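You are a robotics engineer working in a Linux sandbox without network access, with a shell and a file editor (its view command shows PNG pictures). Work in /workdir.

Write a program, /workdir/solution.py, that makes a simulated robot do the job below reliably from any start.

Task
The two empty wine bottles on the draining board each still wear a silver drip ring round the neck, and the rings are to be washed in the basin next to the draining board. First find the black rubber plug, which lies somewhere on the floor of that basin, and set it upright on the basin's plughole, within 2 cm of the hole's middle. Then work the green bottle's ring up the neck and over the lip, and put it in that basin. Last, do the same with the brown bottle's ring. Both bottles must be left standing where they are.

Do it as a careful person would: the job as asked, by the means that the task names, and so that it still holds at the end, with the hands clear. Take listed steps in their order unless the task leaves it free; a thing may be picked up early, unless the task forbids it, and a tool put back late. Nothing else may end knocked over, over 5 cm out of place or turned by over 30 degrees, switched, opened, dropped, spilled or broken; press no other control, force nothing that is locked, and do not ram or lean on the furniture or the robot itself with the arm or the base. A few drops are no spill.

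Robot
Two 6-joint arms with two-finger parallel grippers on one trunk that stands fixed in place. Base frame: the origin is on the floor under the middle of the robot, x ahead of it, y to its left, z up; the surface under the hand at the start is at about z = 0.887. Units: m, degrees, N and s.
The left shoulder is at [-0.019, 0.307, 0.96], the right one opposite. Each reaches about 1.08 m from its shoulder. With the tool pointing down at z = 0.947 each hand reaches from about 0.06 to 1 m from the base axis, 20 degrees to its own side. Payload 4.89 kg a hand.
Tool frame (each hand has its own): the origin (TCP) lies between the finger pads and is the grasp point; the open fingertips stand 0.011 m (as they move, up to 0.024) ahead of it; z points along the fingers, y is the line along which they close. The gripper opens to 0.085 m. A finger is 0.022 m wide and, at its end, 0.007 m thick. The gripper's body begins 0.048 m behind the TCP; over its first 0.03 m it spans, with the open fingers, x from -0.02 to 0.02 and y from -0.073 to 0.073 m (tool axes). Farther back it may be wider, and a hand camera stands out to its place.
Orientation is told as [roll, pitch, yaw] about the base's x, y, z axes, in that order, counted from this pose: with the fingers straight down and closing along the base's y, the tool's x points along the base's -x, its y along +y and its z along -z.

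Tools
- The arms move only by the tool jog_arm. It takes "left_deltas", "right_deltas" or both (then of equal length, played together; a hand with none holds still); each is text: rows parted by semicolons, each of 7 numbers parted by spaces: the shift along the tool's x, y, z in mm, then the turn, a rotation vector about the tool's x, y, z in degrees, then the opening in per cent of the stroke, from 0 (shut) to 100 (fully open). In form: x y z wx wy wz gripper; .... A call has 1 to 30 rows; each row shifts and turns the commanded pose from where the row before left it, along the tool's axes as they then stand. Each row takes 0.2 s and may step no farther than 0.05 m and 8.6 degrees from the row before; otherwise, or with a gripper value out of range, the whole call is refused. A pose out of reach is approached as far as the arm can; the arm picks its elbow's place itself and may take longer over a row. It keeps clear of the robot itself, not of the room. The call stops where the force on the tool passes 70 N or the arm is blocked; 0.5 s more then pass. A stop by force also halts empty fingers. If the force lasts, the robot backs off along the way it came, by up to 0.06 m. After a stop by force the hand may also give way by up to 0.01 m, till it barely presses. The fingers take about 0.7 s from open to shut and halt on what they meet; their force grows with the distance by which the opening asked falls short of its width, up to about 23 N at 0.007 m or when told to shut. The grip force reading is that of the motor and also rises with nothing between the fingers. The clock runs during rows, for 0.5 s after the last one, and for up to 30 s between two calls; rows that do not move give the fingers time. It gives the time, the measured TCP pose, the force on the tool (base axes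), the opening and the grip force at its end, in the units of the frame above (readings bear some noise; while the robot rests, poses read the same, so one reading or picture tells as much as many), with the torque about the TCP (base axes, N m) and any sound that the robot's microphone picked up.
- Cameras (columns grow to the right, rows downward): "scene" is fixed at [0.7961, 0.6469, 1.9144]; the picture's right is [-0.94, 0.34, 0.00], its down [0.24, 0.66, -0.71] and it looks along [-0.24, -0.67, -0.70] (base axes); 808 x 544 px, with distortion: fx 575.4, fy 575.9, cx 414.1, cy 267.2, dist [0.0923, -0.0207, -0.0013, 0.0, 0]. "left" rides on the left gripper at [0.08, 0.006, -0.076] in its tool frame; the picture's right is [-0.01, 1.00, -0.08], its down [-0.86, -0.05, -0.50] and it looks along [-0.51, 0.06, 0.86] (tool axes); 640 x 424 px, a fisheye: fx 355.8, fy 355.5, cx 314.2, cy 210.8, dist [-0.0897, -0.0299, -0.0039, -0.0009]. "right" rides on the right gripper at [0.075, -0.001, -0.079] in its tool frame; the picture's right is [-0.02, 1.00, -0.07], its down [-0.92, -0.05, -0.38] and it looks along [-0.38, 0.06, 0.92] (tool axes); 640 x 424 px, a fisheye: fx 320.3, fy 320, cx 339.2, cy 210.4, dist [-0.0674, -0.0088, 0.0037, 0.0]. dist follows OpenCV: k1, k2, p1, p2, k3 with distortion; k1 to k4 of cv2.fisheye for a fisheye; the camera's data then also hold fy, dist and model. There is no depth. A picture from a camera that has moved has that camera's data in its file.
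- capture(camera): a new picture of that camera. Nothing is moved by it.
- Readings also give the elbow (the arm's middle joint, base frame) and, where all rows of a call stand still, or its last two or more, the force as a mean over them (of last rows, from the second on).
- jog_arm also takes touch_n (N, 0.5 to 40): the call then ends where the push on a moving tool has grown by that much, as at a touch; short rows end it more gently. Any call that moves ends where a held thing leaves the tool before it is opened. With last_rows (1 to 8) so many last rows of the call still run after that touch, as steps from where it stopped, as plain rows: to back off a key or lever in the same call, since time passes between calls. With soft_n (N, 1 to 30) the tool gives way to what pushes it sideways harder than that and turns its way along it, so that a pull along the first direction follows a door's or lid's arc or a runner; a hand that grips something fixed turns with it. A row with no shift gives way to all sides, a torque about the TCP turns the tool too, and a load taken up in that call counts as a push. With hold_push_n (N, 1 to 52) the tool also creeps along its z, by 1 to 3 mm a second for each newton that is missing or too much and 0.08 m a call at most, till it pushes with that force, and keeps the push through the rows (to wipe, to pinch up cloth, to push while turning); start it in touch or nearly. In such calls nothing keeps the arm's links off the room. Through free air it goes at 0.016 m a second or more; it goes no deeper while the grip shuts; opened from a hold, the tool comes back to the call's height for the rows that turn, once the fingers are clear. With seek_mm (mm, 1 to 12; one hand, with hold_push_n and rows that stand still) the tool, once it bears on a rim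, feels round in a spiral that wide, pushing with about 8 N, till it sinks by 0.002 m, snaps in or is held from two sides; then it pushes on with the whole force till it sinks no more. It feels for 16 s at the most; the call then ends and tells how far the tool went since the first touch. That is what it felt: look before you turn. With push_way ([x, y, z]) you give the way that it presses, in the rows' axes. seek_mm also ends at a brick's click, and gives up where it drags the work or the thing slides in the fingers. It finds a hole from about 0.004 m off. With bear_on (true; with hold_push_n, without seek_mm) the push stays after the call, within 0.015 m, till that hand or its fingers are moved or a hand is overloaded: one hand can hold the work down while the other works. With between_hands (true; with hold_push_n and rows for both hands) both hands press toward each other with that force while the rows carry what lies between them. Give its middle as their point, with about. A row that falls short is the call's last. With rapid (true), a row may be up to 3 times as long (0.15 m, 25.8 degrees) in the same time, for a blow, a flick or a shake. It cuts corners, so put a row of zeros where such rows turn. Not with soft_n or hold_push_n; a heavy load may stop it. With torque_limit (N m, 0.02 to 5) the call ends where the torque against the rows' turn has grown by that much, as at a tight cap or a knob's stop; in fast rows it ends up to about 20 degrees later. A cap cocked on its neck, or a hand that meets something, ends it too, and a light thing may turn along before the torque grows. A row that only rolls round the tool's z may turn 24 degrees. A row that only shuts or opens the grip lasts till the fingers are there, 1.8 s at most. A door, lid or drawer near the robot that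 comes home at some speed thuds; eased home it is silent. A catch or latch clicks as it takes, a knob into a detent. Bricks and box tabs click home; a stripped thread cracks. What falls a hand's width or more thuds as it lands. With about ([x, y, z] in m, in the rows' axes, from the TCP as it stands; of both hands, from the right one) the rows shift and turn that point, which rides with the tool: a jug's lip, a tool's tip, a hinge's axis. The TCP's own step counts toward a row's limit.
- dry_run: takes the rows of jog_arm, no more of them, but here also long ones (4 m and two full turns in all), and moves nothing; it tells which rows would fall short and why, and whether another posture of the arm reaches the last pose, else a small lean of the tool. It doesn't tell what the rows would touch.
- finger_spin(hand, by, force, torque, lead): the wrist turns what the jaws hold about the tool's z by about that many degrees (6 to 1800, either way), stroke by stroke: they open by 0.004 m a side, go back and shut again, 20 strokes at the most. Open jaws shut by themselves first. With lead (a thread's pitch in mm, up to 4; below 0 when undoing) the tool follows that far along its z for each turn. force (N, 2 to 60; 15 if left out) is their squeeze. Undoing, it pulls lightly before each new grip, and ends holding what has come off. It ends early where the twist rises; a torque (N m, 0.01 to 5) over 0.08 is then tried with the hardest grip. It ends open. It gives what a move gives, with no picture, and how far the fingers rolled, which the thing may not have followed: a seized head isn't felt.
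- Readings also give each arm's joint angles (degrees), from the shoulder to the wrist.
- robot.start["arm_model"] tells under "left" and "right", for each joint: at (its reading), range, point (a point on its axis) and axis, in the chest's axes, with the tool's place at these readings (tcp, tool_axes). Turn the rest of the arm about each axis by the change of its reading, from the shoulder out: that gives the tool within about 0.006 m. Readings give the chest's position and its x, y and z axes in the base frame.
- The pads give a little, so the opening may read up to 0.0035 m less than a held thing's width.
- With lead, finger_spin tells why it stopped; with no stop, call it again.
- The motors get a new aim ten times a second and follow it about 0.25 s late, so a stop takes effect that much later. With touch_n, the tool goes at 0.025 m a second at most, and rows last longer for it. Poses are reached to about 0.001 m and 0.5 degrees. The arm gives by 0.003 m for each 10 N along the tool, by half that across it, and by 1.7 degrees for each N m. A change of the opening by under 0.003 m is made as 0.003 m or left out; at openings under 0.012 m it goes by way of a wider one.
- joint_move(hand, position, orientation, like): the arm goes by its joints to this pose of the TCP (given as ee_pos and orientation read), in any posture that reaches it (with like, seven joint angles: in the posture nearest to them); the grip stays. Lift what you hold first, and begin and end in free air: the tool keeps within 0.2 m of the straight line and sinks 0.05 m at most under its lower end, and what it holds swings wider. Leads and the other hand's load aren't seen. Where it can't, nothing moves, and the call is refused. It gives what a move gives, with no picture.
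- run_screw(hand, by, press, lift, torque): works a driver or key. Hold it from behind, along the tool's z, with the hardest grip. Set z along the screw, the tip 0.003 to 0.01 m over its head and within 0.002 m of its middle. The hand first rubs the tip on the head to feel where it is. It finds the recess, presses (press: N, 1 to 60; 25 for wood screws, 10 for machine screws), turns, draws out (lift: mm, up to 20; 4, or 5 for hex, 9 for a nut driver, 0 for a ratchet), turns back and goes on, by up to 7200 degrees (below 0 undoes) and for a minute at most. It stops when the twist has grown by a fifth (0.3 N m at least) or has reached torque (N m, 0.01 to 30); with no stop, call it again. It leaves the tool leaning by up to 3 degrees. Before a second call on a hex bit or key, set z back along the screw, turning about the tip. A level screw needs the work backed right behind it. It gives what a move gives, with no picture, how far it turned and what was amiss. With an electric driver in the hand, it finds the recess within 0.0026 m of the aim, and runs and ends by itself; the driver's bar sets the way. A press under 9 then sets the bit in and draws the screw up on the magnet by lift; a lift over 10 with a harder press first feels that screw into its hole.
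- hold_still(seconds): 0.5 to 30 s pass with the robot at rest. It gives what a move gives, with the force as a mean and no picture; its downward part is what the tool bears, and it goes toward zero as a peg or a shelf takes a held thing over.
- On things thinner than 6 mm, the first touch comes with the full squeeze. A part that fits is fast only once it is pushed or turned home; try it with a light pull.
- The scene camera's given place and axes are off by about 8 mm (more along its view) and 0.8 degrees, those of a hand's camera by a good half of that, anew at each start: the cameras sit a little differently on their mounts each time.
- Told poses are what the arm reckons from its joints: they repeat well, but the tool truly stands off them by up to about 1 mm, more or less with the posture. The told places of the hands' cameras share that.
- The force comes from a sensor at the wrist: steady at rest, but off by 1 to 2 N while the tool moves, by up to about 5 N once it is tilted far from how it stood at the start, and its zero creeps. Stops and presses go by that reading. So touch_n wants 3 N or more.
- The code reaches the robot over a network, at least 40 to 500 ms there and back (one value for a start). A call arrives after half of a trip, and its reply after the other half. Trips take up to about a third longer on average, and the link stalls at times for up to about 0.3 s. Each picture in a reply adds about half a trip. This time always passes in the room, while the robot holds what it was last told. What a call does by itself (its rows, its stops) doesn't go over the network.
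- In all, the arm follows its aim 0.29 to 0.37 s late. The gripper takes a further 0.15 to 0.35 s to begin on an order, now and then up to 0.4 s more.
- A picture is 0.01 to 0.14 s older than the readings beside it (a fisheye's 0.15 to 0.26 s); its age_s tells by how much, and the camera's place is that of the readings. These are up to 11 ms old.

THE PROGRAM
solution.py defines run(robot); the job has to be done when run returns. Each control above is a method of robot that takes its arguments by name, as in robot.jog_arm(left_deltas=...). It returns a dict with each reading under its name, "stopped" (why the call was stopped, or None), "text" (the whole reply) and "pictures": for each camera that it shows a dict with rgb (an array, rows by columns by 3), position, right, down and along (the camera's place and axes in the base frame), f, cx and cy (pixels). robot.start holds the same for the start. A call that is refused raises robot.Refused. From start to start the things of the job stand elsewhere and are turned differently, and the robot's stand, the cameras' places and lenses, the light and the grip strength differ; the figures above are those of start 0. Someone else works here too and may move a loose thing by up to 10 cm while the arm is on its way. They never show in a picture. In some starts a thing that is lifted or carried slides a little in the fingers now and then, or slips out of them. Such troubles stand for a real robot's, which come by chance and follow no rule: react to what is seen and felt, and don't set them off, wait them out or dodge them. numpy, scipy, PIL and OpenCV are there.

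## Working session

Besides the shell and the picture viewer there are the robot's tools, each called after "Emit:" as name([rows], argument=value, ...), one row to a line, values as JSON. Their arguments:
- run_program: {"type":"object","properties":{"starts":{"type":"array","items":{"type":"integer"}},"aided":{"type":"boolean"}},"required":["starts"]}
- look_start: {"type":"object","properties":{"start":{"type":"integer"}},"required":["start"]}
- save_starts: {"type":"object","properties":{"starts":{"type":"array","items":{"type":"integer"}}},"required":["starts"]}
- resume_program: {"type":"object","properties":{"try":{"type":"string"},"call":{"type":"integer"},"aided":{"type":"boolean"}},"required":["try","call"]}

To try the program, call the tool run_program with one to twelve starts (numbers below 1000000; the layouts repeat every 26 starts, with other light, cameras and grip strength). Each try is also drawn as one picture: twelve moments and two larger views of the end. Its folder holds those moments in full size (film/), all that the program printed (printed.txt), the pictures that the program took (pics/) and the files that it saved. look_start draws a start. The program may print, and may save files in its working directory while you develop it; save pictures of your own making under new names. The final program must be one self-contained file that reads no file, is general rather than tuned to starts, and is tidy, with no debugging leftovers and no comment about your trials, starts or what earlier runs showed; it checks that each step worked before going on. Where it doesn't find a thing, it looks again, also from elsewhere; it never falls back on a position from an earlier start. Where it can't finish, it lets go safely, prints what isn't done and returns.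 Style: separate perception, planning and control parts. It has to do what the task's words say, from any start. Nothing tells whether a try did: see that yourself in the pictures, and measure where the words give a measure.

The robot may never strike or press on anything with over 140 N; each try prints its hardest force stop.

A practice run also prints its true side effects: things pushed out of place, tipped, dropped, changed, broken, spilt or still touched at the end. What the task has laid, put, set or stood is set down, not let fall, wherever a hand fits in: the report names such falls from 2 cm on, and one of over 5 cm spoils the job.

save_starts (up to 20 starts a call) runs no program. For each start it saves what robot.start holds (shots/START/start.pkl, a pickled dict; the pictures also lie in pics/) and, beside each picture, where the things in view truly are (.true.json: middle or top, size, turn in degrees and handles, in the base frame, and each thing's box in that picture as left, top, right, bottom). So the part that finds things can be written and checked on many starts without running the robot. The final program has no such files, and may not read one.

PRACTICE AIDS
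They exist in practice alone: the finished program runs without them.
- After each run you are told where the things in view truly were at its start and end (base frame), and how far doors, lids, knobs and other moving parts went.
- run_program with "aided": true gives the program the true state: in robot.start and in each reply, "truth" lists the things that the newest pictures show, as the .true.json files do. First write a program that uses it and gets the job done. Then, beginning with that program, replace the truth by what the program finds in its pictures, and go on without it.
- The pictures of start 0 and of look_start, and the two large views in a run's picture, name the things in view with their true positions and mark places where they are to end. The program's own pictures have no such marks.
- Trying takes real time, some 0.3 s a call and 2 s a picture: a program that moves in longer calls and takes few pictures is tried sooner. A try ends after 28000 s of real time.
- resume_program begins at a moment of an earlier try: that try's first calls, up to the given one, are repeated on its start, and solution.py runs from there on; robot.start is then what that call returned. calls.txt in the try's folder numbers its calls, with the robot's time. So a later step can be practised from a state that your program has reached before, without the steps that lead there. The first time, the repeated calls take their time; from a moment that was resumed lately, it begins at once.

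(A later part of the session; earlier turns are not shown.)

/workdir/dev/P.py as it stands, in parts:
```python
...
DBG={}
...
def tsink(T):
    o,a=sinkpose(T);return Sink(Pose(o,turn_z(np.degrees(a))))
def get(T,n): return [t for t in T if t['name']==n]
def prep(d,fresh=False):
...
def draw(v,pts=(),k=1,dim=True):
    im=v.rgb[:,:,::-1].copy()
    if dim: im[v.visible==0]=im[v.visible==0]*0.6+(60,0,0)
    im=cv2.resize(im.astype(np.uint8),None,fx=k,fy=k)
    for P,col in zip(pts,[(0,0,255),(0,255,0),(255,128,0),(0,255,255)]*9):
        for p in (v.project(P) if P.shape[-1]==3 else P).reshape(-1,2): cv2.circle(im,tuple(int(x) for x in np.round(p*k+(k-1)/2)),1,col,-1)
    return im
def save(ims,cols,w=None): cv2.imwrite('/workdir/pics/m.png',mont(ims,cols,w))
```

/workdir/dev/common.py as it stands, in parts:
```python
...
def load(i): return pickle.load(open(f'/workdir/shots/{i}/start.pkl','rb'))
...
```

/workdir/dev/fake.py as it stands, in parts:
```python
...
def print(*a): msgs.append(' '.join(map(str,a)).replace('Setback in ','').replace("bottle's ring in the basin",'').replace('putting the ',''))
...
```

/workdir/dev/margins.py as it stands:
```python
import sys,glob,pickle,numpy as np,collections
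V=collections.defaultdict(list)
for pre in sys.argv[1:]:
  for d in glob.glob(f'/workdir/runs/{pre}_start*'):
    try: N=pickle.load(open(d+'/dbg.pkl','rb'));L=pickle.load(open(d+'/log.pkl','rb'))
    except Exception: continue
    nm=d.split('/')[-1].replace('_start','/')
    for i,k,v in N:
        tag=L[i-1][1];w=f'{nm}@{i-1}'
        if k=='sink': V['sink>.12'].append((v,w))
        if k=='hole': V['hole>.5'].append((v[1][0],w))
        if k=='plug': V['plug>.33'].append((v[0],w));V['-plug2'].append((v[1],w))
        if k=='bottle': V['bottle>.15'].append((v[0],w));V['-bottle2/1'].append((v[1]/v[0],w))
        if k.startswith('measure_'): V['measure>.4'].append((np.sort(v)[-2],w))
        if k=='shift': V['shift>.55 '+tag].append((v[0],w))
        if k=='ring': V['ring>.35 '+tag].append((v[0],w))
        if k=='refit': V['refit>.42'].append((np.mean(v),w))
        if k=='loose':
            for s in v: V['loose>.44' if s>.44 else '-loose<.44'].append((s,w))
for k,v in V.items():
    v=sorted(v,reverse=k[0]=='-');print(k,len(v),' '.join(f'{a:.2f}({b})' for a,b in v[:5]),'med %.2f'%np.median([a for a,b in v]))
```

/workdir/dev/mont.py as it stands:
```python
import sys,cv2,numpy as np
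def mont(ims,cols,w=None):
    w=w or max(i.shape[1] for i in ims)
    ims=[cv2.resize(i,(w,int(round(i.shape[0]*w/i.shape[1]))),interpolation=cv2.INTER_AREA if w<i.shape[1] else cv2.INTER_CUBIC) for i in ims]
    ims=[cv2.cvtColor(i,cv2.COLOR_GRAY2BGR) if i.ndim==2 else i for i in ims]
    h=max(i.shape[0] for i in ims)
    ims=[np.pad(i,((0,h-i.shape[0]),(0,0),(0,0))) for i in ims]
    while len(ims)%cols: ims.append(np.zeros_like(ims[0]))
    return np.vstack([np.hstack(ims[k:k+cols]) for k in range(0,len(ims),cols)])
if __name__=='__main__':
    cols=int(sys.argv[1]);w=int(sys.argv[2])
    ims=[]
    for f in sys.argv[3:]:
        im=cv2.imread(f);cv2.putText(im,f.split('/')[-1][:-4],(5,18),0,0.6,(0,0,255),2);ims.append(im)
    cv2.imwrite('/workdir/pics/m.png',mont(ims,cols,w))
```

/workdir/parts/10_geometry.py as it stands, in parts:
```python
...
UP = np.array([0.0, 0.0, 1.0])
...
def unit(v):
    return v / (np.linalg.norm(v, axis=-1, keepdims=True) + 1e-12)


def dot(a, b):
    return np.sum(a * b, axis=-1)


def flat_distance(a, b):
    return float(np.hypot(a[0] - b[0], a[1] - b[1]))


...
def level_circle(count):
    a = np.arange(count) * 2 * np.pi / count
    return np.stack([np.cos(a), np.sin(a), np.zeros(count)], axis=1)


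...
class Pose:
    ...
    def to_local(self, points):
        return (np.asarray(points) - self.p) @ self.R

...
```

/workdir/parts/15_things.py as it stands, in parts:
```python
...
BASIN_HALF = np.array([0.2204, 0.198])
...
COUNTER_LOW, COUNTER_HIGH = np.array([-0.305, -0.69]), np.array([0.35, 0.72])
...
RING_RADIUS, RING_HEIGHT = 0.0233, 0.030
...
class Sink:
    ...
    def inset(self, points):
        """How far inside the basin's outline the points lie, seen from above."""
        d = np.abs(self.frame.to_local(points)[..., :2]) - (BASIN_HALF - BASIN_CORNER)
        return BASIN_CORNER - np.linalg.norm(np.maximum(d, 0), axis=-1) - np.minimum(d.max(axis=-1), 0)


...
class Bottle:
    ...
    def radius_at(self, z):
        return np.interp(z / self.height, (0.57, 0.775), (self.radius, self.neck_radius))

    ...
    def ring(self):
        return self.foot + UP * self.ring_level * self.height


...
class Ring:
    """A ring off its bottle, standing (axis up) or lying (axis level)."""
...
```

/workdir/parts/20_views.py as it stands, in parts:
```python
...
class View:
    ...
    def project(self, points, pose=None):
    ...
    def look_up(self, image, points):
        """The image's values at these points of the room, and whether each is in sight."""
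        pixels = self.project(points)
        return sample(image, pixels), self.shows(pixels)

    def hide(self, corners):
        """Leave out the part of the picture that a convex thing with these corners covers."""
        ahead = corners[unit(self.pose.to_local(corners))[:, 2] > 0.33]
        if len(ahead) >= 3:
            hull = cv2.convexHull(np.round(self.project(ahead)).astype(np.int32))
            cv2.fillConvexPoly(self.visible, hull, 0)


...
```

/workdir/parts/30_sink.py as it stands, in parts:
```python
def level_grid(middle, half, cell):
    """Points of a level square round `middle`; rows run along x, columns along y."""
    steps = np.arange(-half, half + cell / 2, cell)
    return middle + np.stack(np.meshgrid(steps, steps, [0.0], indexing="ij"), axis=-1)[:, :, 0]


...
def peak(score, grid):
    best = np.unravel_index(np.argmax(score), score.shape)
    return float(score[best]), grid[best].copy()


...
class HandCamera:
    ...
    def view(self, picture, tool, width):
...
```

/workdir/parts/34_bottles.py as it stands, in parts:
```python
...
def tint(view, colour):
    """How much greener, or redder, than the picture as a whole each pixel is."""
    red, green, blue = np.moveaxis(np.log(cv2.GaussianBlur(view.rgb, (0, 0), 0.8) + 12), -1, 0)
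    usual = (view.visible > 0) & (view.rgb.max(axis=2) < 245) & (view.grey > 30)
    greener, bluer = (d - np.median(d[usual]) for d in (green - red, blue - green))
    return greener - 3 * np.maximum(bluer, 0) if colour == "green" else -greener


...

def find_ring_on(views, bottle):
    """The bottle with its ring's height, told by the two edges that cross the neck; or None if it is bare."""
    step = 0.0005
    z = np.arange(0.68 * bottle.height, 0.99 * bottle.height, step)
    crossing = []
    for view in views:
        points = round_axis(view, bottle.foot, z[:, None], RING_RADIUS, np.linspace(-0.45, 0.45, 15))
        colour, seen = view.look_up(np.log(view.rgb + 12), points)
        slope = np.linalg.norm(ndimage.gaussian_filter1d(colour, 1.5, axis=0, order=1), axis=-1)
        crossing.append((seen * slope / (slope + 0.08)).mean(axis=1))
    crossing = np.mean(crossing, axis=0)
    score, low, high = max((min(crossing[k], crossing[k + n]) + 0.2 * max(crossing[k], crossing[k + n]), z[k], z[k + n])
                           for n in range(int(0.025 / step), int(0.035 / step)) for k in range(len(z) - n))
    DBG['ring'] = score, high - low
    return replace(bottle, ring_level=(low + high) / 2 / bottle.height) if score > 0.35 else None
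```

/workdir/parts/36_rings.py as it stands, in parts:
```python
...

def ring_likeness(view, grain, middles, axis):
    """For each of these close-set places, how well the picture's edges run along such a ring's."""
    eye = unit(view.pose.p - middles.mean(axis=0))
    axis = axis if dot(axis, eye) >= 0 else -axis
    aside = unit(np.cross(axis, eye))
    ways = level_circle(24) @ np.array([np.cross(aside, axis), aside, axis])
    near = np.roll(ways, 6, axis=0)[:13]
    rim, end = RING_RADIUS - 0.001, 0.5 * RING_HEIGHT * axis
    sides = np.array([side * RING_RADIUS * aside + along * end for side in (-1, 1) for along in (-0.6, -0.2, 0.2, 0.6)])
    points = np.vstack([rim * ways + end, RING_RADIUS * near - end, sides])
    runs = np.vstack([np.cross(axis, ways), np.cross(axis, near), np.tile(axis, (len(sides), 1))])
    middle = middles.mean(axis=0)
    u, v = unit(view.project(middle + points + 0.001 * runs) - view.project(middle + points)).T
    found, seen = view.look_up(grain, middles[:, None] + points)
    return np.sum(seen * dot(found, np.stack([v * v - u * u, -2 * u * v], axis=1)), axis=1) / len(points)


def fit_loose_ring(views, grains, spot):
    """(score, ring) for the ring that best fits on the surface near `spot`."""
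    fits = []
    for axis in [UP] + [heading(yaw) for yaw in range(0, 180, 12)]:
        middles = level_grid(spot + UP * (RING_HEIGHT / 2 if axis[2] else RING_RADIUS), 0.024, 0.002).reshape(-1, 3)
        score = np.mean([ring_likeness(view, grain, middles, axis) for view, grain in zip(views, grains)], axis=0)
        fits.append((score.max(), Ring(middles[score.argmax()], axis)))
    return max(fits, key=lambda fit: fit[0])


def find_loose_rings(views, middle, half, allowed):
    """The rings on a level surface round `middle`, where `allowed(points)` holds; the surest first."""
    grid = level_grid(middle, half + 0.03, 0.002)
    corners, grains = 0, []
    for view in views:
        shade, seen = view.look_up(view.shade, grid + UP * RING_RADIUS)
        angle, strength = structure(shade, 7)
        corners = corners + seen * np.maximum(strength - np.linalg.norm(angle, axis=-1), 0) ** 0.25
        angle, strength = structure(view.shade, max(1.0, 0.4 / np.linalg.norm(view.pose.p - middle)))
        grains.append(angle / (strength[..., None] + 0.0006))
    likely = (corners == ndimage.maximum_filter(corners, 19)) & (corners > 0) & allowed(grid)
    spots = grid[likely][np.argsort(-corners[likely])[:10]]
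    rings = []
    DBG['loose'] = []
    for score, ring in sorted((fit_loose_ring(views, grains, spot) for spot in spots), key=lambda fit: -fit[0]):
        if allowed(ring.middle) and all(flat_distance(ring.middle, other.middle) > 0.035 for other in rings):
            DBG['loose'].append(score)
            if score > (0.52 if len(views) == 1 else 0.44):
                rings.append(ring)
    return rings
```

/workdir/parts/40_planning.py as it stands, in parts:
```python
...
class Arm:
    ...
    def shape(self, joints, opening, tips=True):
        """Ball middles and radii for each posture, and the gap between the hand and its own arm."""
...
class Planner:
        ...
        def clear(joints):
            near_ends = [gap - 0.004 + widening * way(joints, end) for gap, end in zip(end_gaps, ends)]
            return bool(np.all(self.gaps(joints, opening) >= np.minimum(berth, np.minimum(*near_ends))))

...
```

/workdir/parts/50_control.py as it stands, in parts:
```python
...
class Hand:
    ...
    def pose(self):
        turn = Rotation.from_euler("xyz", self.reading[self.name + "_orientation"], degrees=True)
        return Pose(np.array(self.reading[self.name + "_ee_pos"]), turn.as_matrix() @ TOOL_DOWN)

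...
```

View /workdir/pics/m.png

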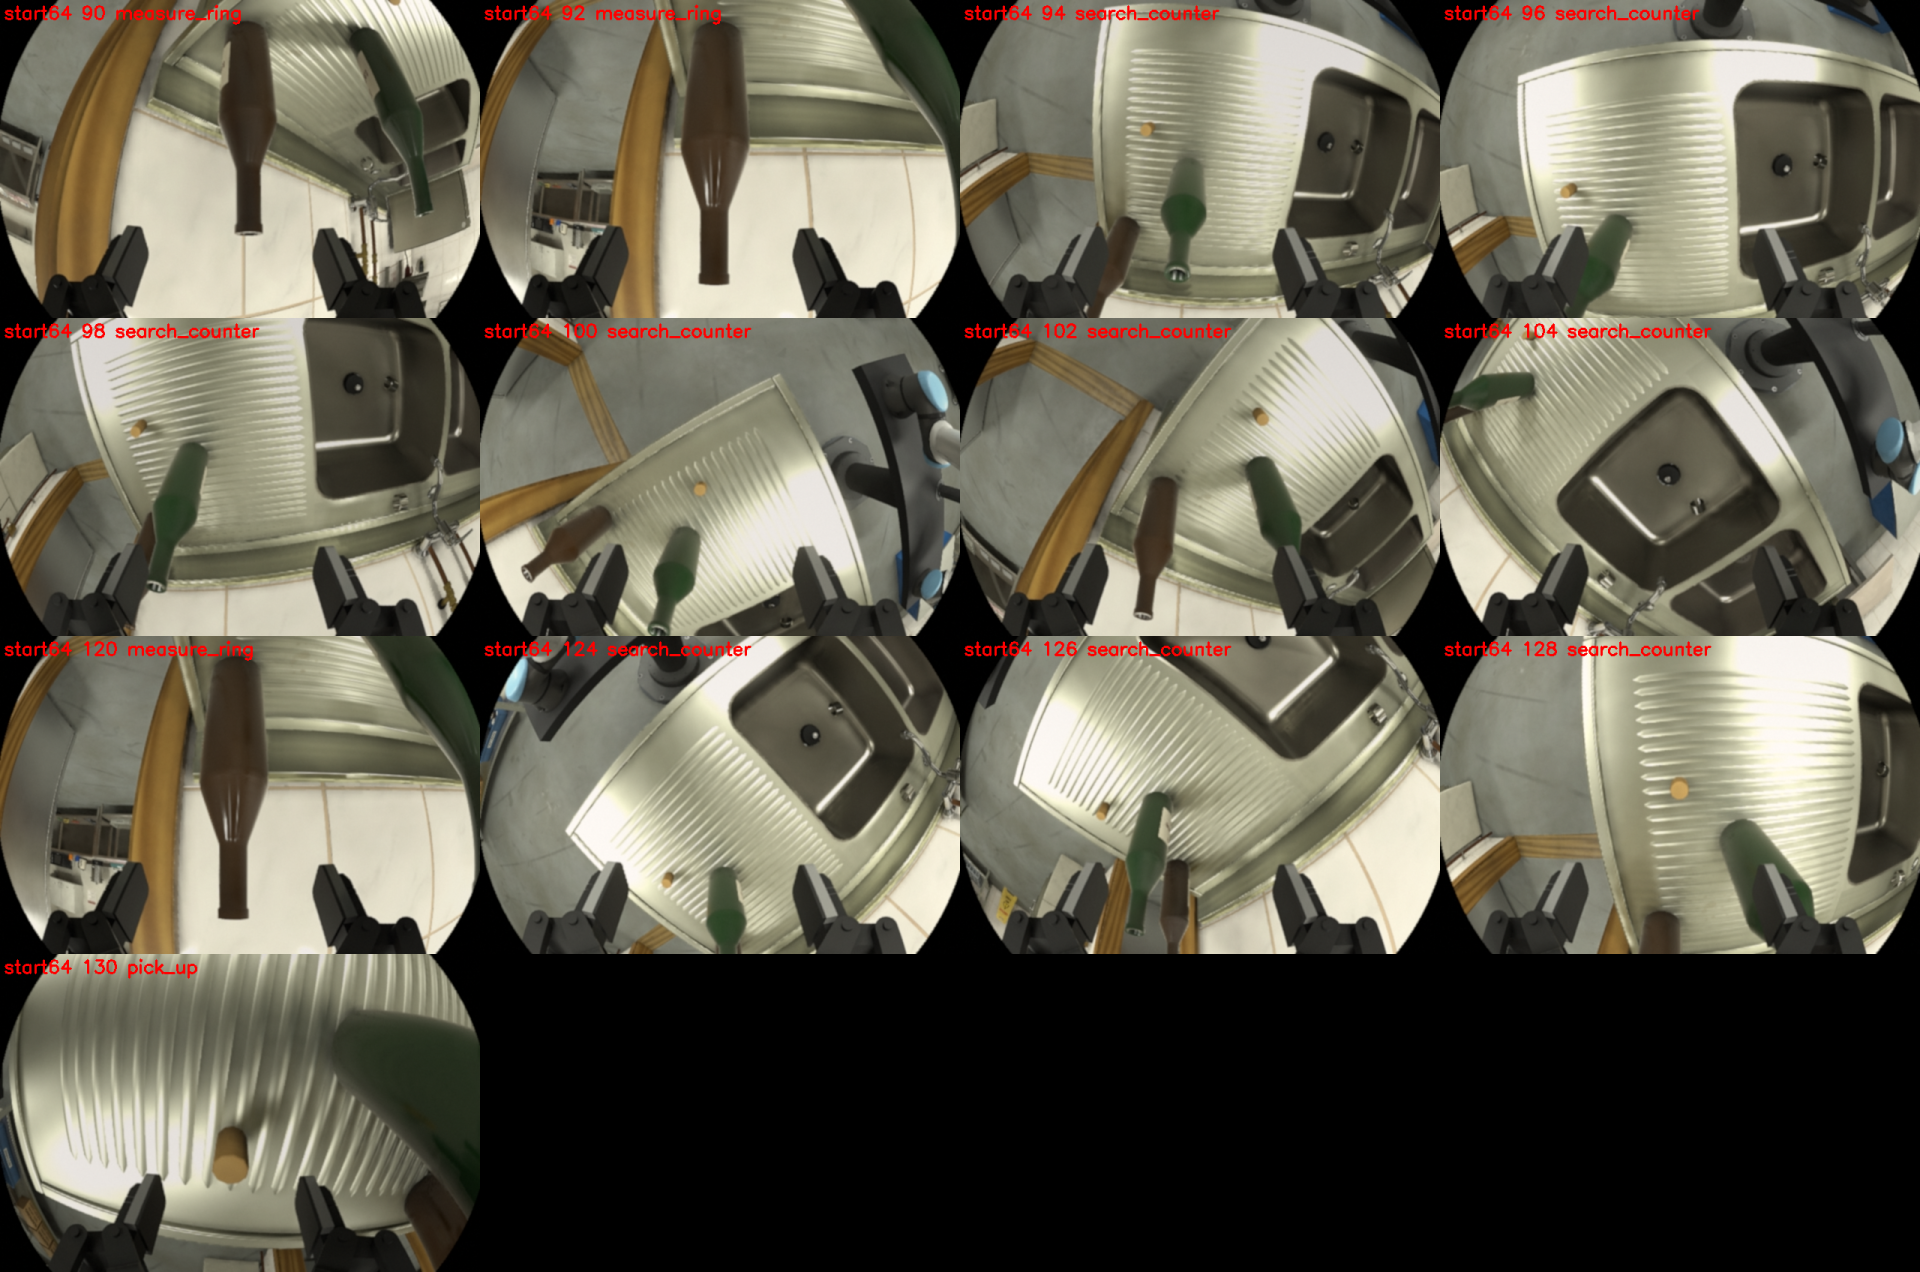

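```bash
cd /workdir/dev; cat > t_ring.py <<'E'
from P import *
import P
from multiprocessing import Pool
for a in sys.argv[2:]: exec(a,P.__dict__)
DIRS=sorted(os.path.basename(f) for g in sys.argv[1].split(',') for f in glob.glob('/workdir/runs/'+g+'*') if os.path.isdir(f))
def one(d):
    S,M=prep(d);ts=tsink(S[0]['truth']);out=[];B=[np.array(t['centre']) for t in get(S[0]['truth'],'empty wine bottle')];cnt={}
    for i,s in enumerate(S):
        T=s['truth'] or []
        if s['tag']=='survey_basin':
            if S[i-1]['tag']!='survey_basin' or S[i-1].get('used'): continue
            s['used']=1;views=[S[i-1]['view'],s['view']];T=T+S[i-1]['truth'];pl=[np.array(t['centre']) for t in get(T,'sink plug')]+[ts.hole]
            ok=lambda p:(ts.inset(p)>.015)&np.all([np.linalg.norm((p-q)[...,:2],axis=-1)>.025 for q in pl],axis=0);mid,half,kind=ts.hole,BASIN_HALF[0],'basin'
        elif s['tag'] in('search_counter','pick_up'):
            views=[s['view']];v=s['view'].pose;mid=v.p+v.R[:,2]*(ts.rim_z-v.p[2])/v.R[2,2];dist=np.linalg.norm(mid-v.p)
            kind='hover' if s['tag']=='pick_up' else 'far' if dist>.41 else 'close';half=.32 if kind=='far' else .06
            if kind=='close': views.append(S[i-1]['view'])
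            def ok(p):
                l=ts.frame.to_local(p)[...,:2]
                return np.all((l>COUNTER_LOW)&(l<COUNTER_HIGH-.03),axis=-1)&(ts.inset(p)<0)&np.all([np.linalg.norm((p-b)[...,:2],axis=-1)>.05 for b in B],axis=0)
            if hasattr(P,'hide_bottle'):
                for t in get(S[0]['truth'],'empty wine bottle'): P.hide_bottle(s['view'],Bottle('',np.append(t['centre'][:2],ts.rim_z),t['size'][2]))
        else: continue
        cnt[kind]=cnt.get(kind,0)+1
        if cnt[kind]>(12 if kind=='far' else 8): continue
        DBG.clear();find_loose_rings(views,mid,half,ok);C=DBG['loose']
        R=list({tuple(t['centre']) for t in get(T,'napkin ring') if abs(t['centre'][2]-mid[2])<.04 and np.abs(np.array(t['centre'])-mid).max()<half})
        for c in R:
            m=[(sc,r) for sc,r in C if flat_distance(r.middle,c)<.015]
            out.append((kind,'lying' if c[2]-mid[2]>.0182 else 'stand',m[0][0] if m else 0,f"{d[9:]}@{s['call']}",1000*flat_distance(m[0][1].middle,c) if m else 0))
        out+=[(kind,'false',sc,f"{d[9:]}@{s['call']}",0,d,s['call'],r.middle) for sc,r in C if all(flat_distance(r.middle,t['centre'])>.015 or abs(t['centre'][2]-mid[2])>.04 for t in get(T,'napkin ring'))]
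    return out
R=sum(Pool(2).map(one,DIRS,1),[]);pickle.dump(R,open('/tmp/ring.pkl','wb'))
for key in sorted({r[:2] for r in R}):
    A=sorted([r for r in R if r[:2]==key],key=lambda r:r[2],reverse=key[1]=='false')
    print(*key,len(A),' '.join(f'{100*r[2]:.0f}({r[3]})' for r in A[:7]),'med %.2f'%np.median([r[2] for r in A]),'err %.0f'%max(r[4] for r in A))
E
sed -i "s/DBG\['loose'\].append(score)/DBG['loose'].append((score, ring))/" ../parts/36_rings.py; sed -i "s/            for s in v: V\[/            for s in [x[0] if isinstance(x,tuple) else x for x in v]: V[/" margins.py; time python t_ring.py 010,009_start3
```

```text
basin false 558 45(66@61) 42(62@55) 41(57@61) 41(66@61) 39(60@55) 39(64@183) 38(62@55) med 0.19 err 0
basin lying 21 0(53@86) 38(59@126) 41(59@63) 42(59@126) 43(59@160) 44(59@160) 45(59@95) med 0.54 err 11
basin stand 34 0(53@112) 45(53@86) 49(53@142) 57(32@83) 64(62@105) 64(37@82) 64(35@82) med 0.76 err 12
close false 112 48(57@264) 47(57@264) 47(57@240) 46(64@128) 45(57@160) 45(59@144) 45(57@214) med 0.25 err 0
close stand 3 29(55@67) 66(62@65) 71(62@89) med 0.66 err 2
far false 611 79(55@162) 76(55@156) 72(55@63) 71(59@134) 70(55@120) 68(59@71) 65(60@97) med 0.36 err 0
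far lying 9 0(55@134) 0(55@140) 33(55@120) 34(55@162) 37(55@126) 41(55@166) 42(55@156) med 0.37 err 14
far stand 3 65(55@63) 68(62@63) 70(62@87) med 0.68 err 3
hover false 27 58(64@130) 49(57@266) 49(57@242) 44(55@69) 42(55@316) 41(55@316) 39(55@69) med 0.31 err 0
hover stand 3 63(62@67) 65(62@91) 69(55@69) med 0.65 err 2
real	1m19.372s
user	2m29.880s
sys	0m2.875s
```

```bash
cd /workdir && python - <<'E'
s=open('parts/36_rings.py').read()
a=s.index('def ring_likeness');b=s.index('def fit_loose_ring')
s=s[:a]+'''RR, WS, BLUR, FL, NS = 0.022, 1.0, 0.4, 0.0006, 14
def ring_likeness(view, grain, middles, axis):
    """For each of these close-set places, how well the picture's grain follows such a ring's rims and streaks."""
    middle = middles.mean(axis=0)
    eye = unit(view.pose.p - middle)
    axis = axis if dot(axis, eye) >= 0 else -axis
    aside = unit(np.cross(axis, eye))
    ways = level_circle(24) @ np.array([np.cross(aside, axis), aside, axis])
    near, end = np.roll(ways, 6, axis=0)[:13], 0.5 * RING_HEIGHT * axis

    def follows(points, runs):
        u, v = unit(view.project(middle + points + 0.001 * runs) - view.project(middle + points)).T
        found, seen = view.look_up(grain, middles[:, None] + points)
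        return np.mean(seen * dot(found, np.stack([v * v - u * u, -2 * u * v], axis=1)), axis=1)

    rims = follows(np.vstack([(RR - 0.001) * ways + end, RR * near - end]), np.cross(axis, np.vstack([ways, near])))
    streaks = follows(np.vstack([RR * near + along * end for along in (-0.4, 0.4)]), axis)
    side_on = WS * 0.4 * (1 - dot(axis, eye) ** 2)
    return np.maximum(rims, 0.01) ** (1 - side_on) * np.maximum(streaks, 0.1) ** side_on


'''+s[b:]
s=s.replace("max(1.0, 0.4 / np.linalg","max(2.5 * BLUR, BLUR / np.linalg").replace("+ 0.0006))","+ FL))").replace("[:10]]","[:NS]]")
s=s.replace('''def find_loose_rings(''','''def coloured(view, place):
    """Whether the thing at this place is too red or too green for bare metal."""
    return max(view.look_up(tint(view, colour), place + 0.008 * level_circle(12))[0].mean()
               for colour in ("green", "brown")) > 0.1


def find_loose_rings(''')
s=s.replace("        if allowed(ring.middle) and all(","        if allowed(ring.middle) and not coloured(views[-1], ring.middle) and all(")
open('parts/36_rings.py','w').write(s)
s=open('parts/34_bottles.py').read()
s=s.replace('''def find_ring_on(''','''def hide_bottle(view, bottle):
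    for levels in ((0, 0.57, 0.775), (0.775, 1)):
        view.hide(np.vstack([bottle.foot + z * UP + (bottle.radius_at(z) + 0.006) * level_circle(16)
                             for z in np.multiply(levels, bottle.height)]))


def find_ring_on(''')
open('parts/34_bottles.py','w').write(s)
E
cd dev; python t_ring.py 010,009_start3; python t_ring.py 010,009_start3 BLUR=0.28
```

```text
basin false 660 41(67@86) 40(64@183) 39(66@35) 39(66@61) 39(59@17) 38(57@61) 37(64@152) med 0.19 err 0
basin lying 21 0(53@86) 47(59@126) 48(59@63) 49(65@76) 49(59@126) 52(65@107) 52(59@160) med 0.57 err 11
basin stand 34 0(53@112) 39(53@86) 41(53@142) 47(35@82) 49(32@83) 55(37@82) 58(62@105) med 0.69 err 12
close false 142 32(57@160) 32(57@264) 31(57@240) 31(57@240) 30(60@105) 30(57@214) 30(59@144) med 0.18 err 0
close stand 3 28(55@67) 65(62@65) 70(62@89) med 0.65 err 3
far false 851 45(55@176) 43(64@106) 42(64@106) 40(53@134) 39(57@166) 38(53@96) 36(59@150) med 0.22 err 0
far lying 9 0(55@120) 0(55@134) 30(55@126) 32(55@156) 34(55@162) 37(55@130) 43(55@140) med 0.34 err 7
far stand 3 53(55@63) 65(62@63) 69(62@87) med 0.65 err 4
hover false 30 32(57@266) 30(55@69) 29(57@242) 29(64@130) 28(55@69) 28(55@69) 27(55@316) med 0.24 err 0
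hover stand 3 61(62@67) 64(62@91) 64(55@69) med 0.64 err 2
basin false 663 42(67@86) 41(66@35) 40(66@61) 40(64@183) 40(59@17) 39(57@61) 38(64@152) med 0.19 err 0
basin lying 21 0(53@86) 49(59@63) 49(59@126) 50(59@126) 51(65@76) 53(65@107) 54(59@160) med 0.57 err 5
basin stand 34 0(53@112) 38(53@86) 40(53@142) 48(35@82) 49(32@83) 56(37@82) 60(62@105) med 0.69 err 12
close false 141 31(57@240) 31(57@264) 31(57@160) 31(57@240) 31(57@214) 30(59@144) 30(60@105) med 0.18 err 0
close stand 3 29(55@67) 65(62@65) 69(62@89) med 0.65 err 3
far false 851 44(55@176) 43(64@106) 42(64@106) 41(53@134) 40(53@96) 40(57@166) 38(60@113) med 0.22 err 0
far lying 9 0(55@134) 26(55@120) 32(55@126) 36(55@156) 36(55@162) 40(55@130) 45(55@140) med 0.36 err 7
far stand 3 53(55@63) 66(62@63) 70(62@87) med 0.66 err 4
hover false 30 32(57@266) 30(55@69) 29(57@242) 29(64@130) 28(55@69) 27(55@69) 27(55@316) med 0.24 err 0
hover stand 3 60(62@67) 64(62@91) 64(55@69) med 0.64 err 2
```

```bash
cd /workdir && sed -i 's/np.maximum(streaks, 0.1)/np.maximum(streaks, SF)/; s/^RR, WS, BLUR, FL, NS = 0.022, 1.0, 0.4, 0.0006, 14/RR, WS, BLUR, FL, NS, SF = 0.022, 1.0, 0.3, 0.0006, 14, 0.1/' parts/36_rings.py && cd dev && sed -i 's/axis=-1)>.025 for q in pl/axis=-1)>.04 for q in pl/; s/A\[:7\]/A[:5]/' t_ring.py && for a in "SF=0.2" "SF=0.15;FL=0.0002" "SF=0.15;FL=0.0002;WS=1.4" ; do echo $a; python t_ring.py 010,009_start3 "$a" | grep -v "stand 3 "; done
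```

```text
SF=0.2
basin false 646 42(67@86) 40(62@55) 40(66@35) 40(66@61) 40(64@183) med 0.23 err 0
basin lying 21 0(53@86) 49(59@126) 49(59@63) 50(59@126) 51(65@76) med 0.57 err 5
basin stand 34 0(53@112) 39(53@86) 44(53@142) 48(35@82) 51(32@83) med 0.69 err 12
close false 142 41(57@264) 41(57@240) 41(57@160) 40(57@240) 40(57@214) med 0.23 err 0
far false 850 48(64@106) 47(64@106) 46(53@126) 46(53@134) 46(53@126) med 0.28 err 0
far lying 9 0(55@120) 0(55@134) 34(55@126) 36(55@162) 39(55@156) med 0.39 err 14
hover false 30 42(57@266) 40(55@69) 38(57@242) 38(64@130) 37(55@69) med 0.30 err 0
SF=0.15;FL=0.0002
basin false 660 45(67@86) 45(66@35) 43(66@61) 43(64@183) 43(57@61) med 0.24 err 0
basin lying 21 0(53@86) 52(59@63) 52(59@126) 53(65@76) 53(59@126) med 0.60 err 10
basin stand 34 0(53@112) 40(53@86) 43(53@142) 49(35@82) 56(32@83) med 0.70 err 15
close false 144 40(57@264) 40(57@160) 39(57@240) 38(57@214) 38(57@240) med 0.23 err 0
far false 848 48(55@176) 47(53@134) 47(64@106) 47(64@106) 46(57@166) med 0.28 err 0
far lying 9 0(55@120) 0(55@134) 33(55@126) 37(55@156) 40(55@162) med 0.40 err 7
hover false 30 40(57@266) 38(55@69) 36(55@69) 36(64@130) 35(55@69) med 0.30 err 0
SF=0.15;FL=0.0002;WS=1.4
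basin false 675 46(67@86) 45(57@61) 44(66@35) 44(64@183) 44(59@17) med 0.22 err 0
basin lying 21 0(53@86) 59(59@126) 59(59@63) 60(65@76) 61(59@126) med 0.65 err 11
basin stand 34 0(53@112) 39(53@86) 41(53@142) 48(35@82) 54(32@83) med 0.69 err 15
close false 143 31(57@264) 31(57@160) 30(57@240) 30(57@214) 30(57@240) med 0.21 err 0
far false 849 53(55@176) 43(53@134) 43(64@106) 43(64@106) 42(57@166) med 0.25 err 0
far lying 9 0(55@134) 31(55@120) 39(55@126) 43(55@156) 46(55@162) med 0.46 err 7
hover false 30 31(57@266) 30(55@69) 29(55@69) 29(64@130) 28(62@67) med 0.26 err 0
```

```bash
cd /workdir/dev; cat > /tmp/s.py <<'E'
import sys; sys.path.insert(0,'/workdir/dev')
from P import *
R=pickle.load(open('/tmp/ring.pkl','rb'));ims=[]
A=sorted([r for r in R if r[:2]==('basin','false')],key=lambda r:-r[2])[:7]
A=[(r[5],r[6],r[7],r[2]) for r in A]+[('009_start35',82,None,0),('009_start32',83,None,0),('010_start53',86,None,0)]
for d,call,m,sc in A:
    S,M=prep(d);i=[k for k,s in enumerate(S) if s['call']==call][0]
    for s in S[i-1:i+1]:
        im=draw(s['view'],[] if m is None else [m+.022*level_circle(24)],dim=False);cv2.putText(im,f"{d[9:]}@{call} {sc:.2f}",(5,25),0,0.8,(0,0,255),2);ims.append(im)
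save(ims,4,420)
E
python /tmp/s.py
```

```text
(no output)
```

View /workdir/pics/m.png

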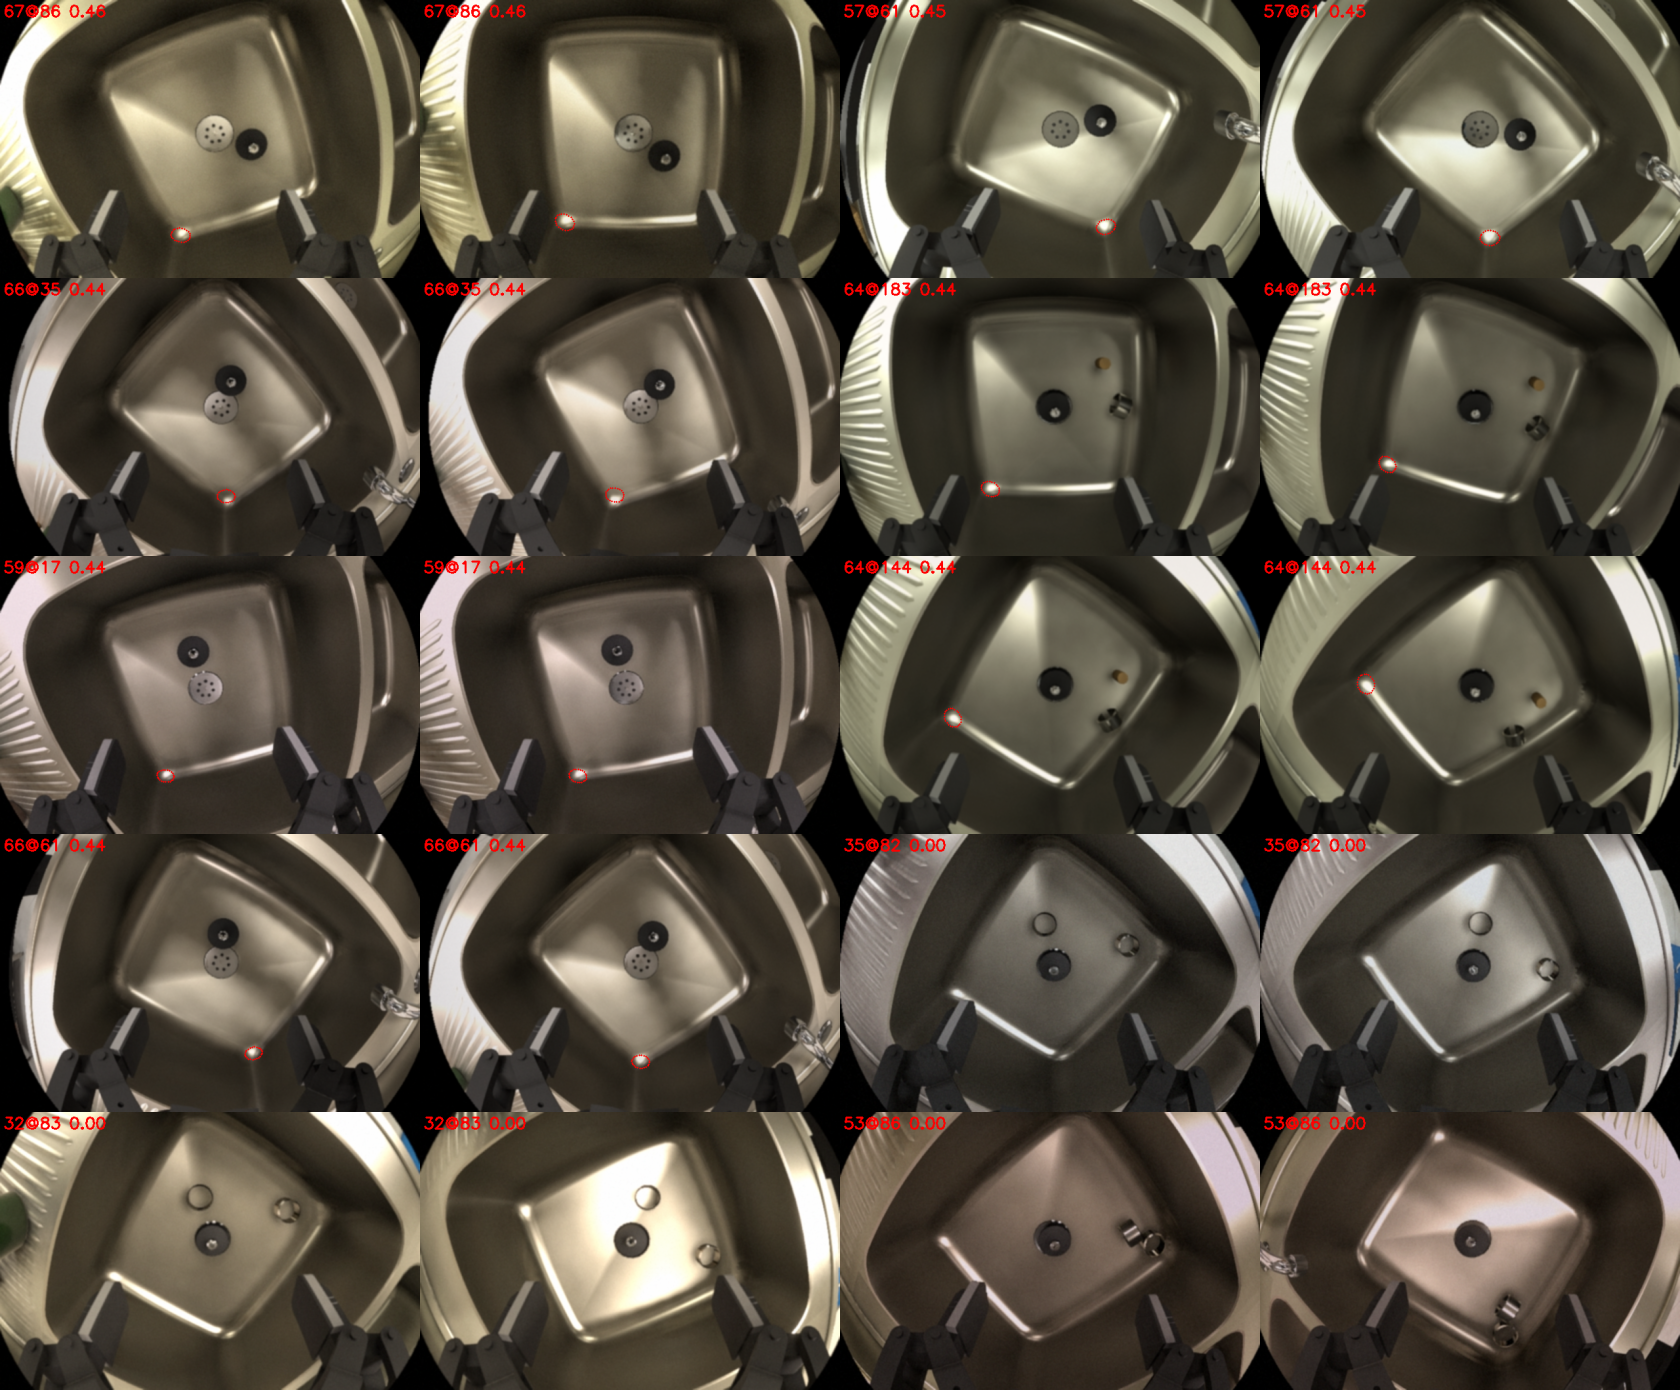

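```bash
cd /workdir && python - <<'E'
s=open('parts/36_rings.py').read()
s=s.replace('''        middles = level_grid(spot + UP * (RING_HEIGHT / 2 if axis[2] else RING_RADIUS), 0.024, 0.002).reshape(-1, 3)
        score = np.mean([ring_likeness(view, grain, middles, axis) for view, grain in zip(views, grains)], axis=0)
        fits.append((score.max(), Ring(middles[score.argmax()], axis)))
''','''        grid = level_grid(spot + UP * (RING_HEIGHT / 2 if axis[2] else RR), 0.016, 0.002)
        scores = np.array([ring_likeness(view, grain, grid.reshape(-1, 3), axis).reshape(grid.shape[:2])
                           for view, grain in zip(views, grains)])
        score, middle = peak(np.mean(0.2 * scores + 0.8 * ndimage.maximum_filter(scores, (1, 3, 3)), axis=0), grid)
        fits.append((score, Ring(middle, axis)))
''')
s=s.replace('''    likely = (corners == ndimage.maximum_filter(corners, 19)) & (corners > 0) & allowed(grid)
    spots = grid[likely][np.argsort(-corners[likely])[:NS]]
''','''    corners, grid = ndimage.maximum_filter(corners * allowed(grid), 13)[::13, ::13], grid[::13, ::13]
    spots = grid[corners > 0][np.argsort(-corners[corners > 0])[:NS]]
''')
s=s.replace("RR, WS, BLUR, FL, NS, SF = 0.022, 1.0, 0.3, 0.0006, 14, 0.1","RR, WS, BLUR, FL, NS, SF = 0.022, 1.4, 0.3, 0.0002, 50, 0.15")
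open('parts/36_rings.py','w').write(s)
E
cd dev; sed -i 's/ts.inset(p)>.015/ts.inset(p)>.035/' t_ring.py; time python t_ring.py 010,009_start3
```

```text
basin false 2376 54(35@82) 45(66@35) 41(30@53) 41(64@213) 41(64@114) med 0.23 err 0
basin lying 21 55(53@86) 59(59@126) 60(59@63) 61(65@76) 63(59@126) med 0.66 err 9
basin stand 34 0(35@82) 39(53@112) 40(53@86) 44(53@142) 57(32@83) med 0.70 err 15
close false 1355 34(55@124) 32(57@264) 32(57@160) 32(57@160) 32(57@160) med 0.22 err 0
close stand 3 31(55@67) 67(62@65) 71(62@89) med 0.67 err 2
far false 2896 52(55@176) 50(55@176) 44(53@134) 44(60@111) 43(53@134) med 0.24 err 0
far lying 9 0(55@134) 30(55@120) 41(55@126) 43(55@156) 46(55@162) med 0.46 err 5
far stand 3 53(55@63) 66(62@63) 73(62@87) med 0.66 err 4
hover false 331 40(55@316) 32(64@130) 32(57@266) 32(64@130) 31(64@130) med 0.24 err 0
hover stand 3 60(62@67) 65(62@91) 69(55@69) med 0.65 err 2
real	5m33.361s
user	10m52.440s
sys	0m2.229s
```

```bash
cd /workdir/dev; cat > /tmp/s.py <<'E'
import sys; sys.path.insert(0,'/workdir/dev')
from P import *
ims=[]
for d,call in [('009_start35',82),('009_start32',83),('010_start53',86),('010_start53',112)]:
    S,M=prep(d);i=[k for k,s in enumerate(S) if s['call']==call][0];ts=tsink(S[0]['truth'])
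    c=min((np.array(t['centre']) for t in get(S[i]['truth'],'napkin ring')),key=lambda c:c[0])
    for s in S[i-1:i+1]:
        v=s['view'];im=draw(v,[c+.022*level_circle(24)+.015*UP,c+.022*level_circle(24)-.015*UP],k=4,dim=False);u=(v.project(c)*4).astype(int)
        ims.append(im[u[1]-130:u[1]+130,u[0]-130:u[0]+130])
save(ims,4)
E
python /tmp/s.py
```

```text
(no output)
```

View /workdir/pics/m.png

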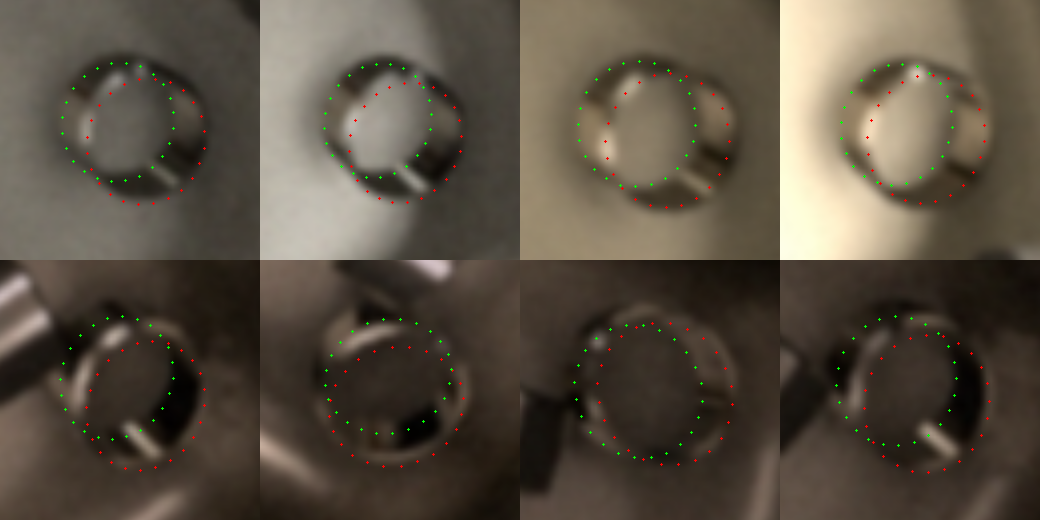

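```bash
cd /workdir && python - <<'E'
s=open('parts/36_rings.py').read()
s=s.replace('''    rims = follows(np.vstack([(RR - 0.001) * ways + end, RR * near - end]), np.cross(axis, np.vstack([ways, near])))
''','''    through = RR * ways + RING_HEIGHT * (eye / max(dot(axis, eye), 0.01) - axis)
    lower = ways[(dot(ways, eye) > -1e-6) | (np.linalg.norm(through, axis=1) < RR)]
    rims = follows(np.vstack([RR * ways + end, RR * lower - end]), np.cross(axis, np.vstack([ways, lower])))
''')
s=s.replace("(1 - dot(axis, eye) ** 2)\n","(1 - dot(axis, eye) ** 2) ** PW\n")
s=s.replace("RR, WS, BLUR, FL, NS, SF = 0.022, 1.4, 0.3, 0.0002, 50, 0.15","RR, WS, BLUR, FL, NS, SF, PW = 0.0215, 1.4, 0.3, 0.0002, 40, 0.15, 1.5")
open('parts/36_rings.py','w').write(s)
E
cd dev; time python t_ring.py 010,009_start3
```

```text
basin false 1781 46(66@35) 41(30@53) 40(64@213) 40(67@99) 40(64@245) med 0.23 err 0
basin lying 21 54(53@86) 59(59@126) 59(59@63) 59(65@76) 62(59@126) med 0.65 err 9
basin stand 34 38(53@86) 40(53@112) 44(53@142) 55(32@83) 56(35@82) med 0.74 err 12
close false 1183 33(55@124) 32(57@264) 32(57@160) 32(57@160) 32(57@160) med 0.23 err 0
close stand 3 30(55@67) 66(62@65) 72(62@89) med 0.66 err 3
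far false 2284 51(55@176) 51(55@176) 40(59@87) 40(60@113) 40(64@106) med 0.25 err 0
far lying 9 0(55@134) 29(55@120) 41(55@126) 41(55@156) 47(55@130) med 0.47 err 5
far stand 3 54(55@63) 64(62@63) 72(62@87) med 0.64 err 4
hover false 276 32(62@91) 32(64@130) 32(64@130) 32(57@266) 31(64@130) med 0.25 err 0
hover stand 3 64(62@67) 68(62@91) 71(55@69) med 0.68 err 4
real	5m39.334s
user	10m57.243s
sys	0m3.237s
```

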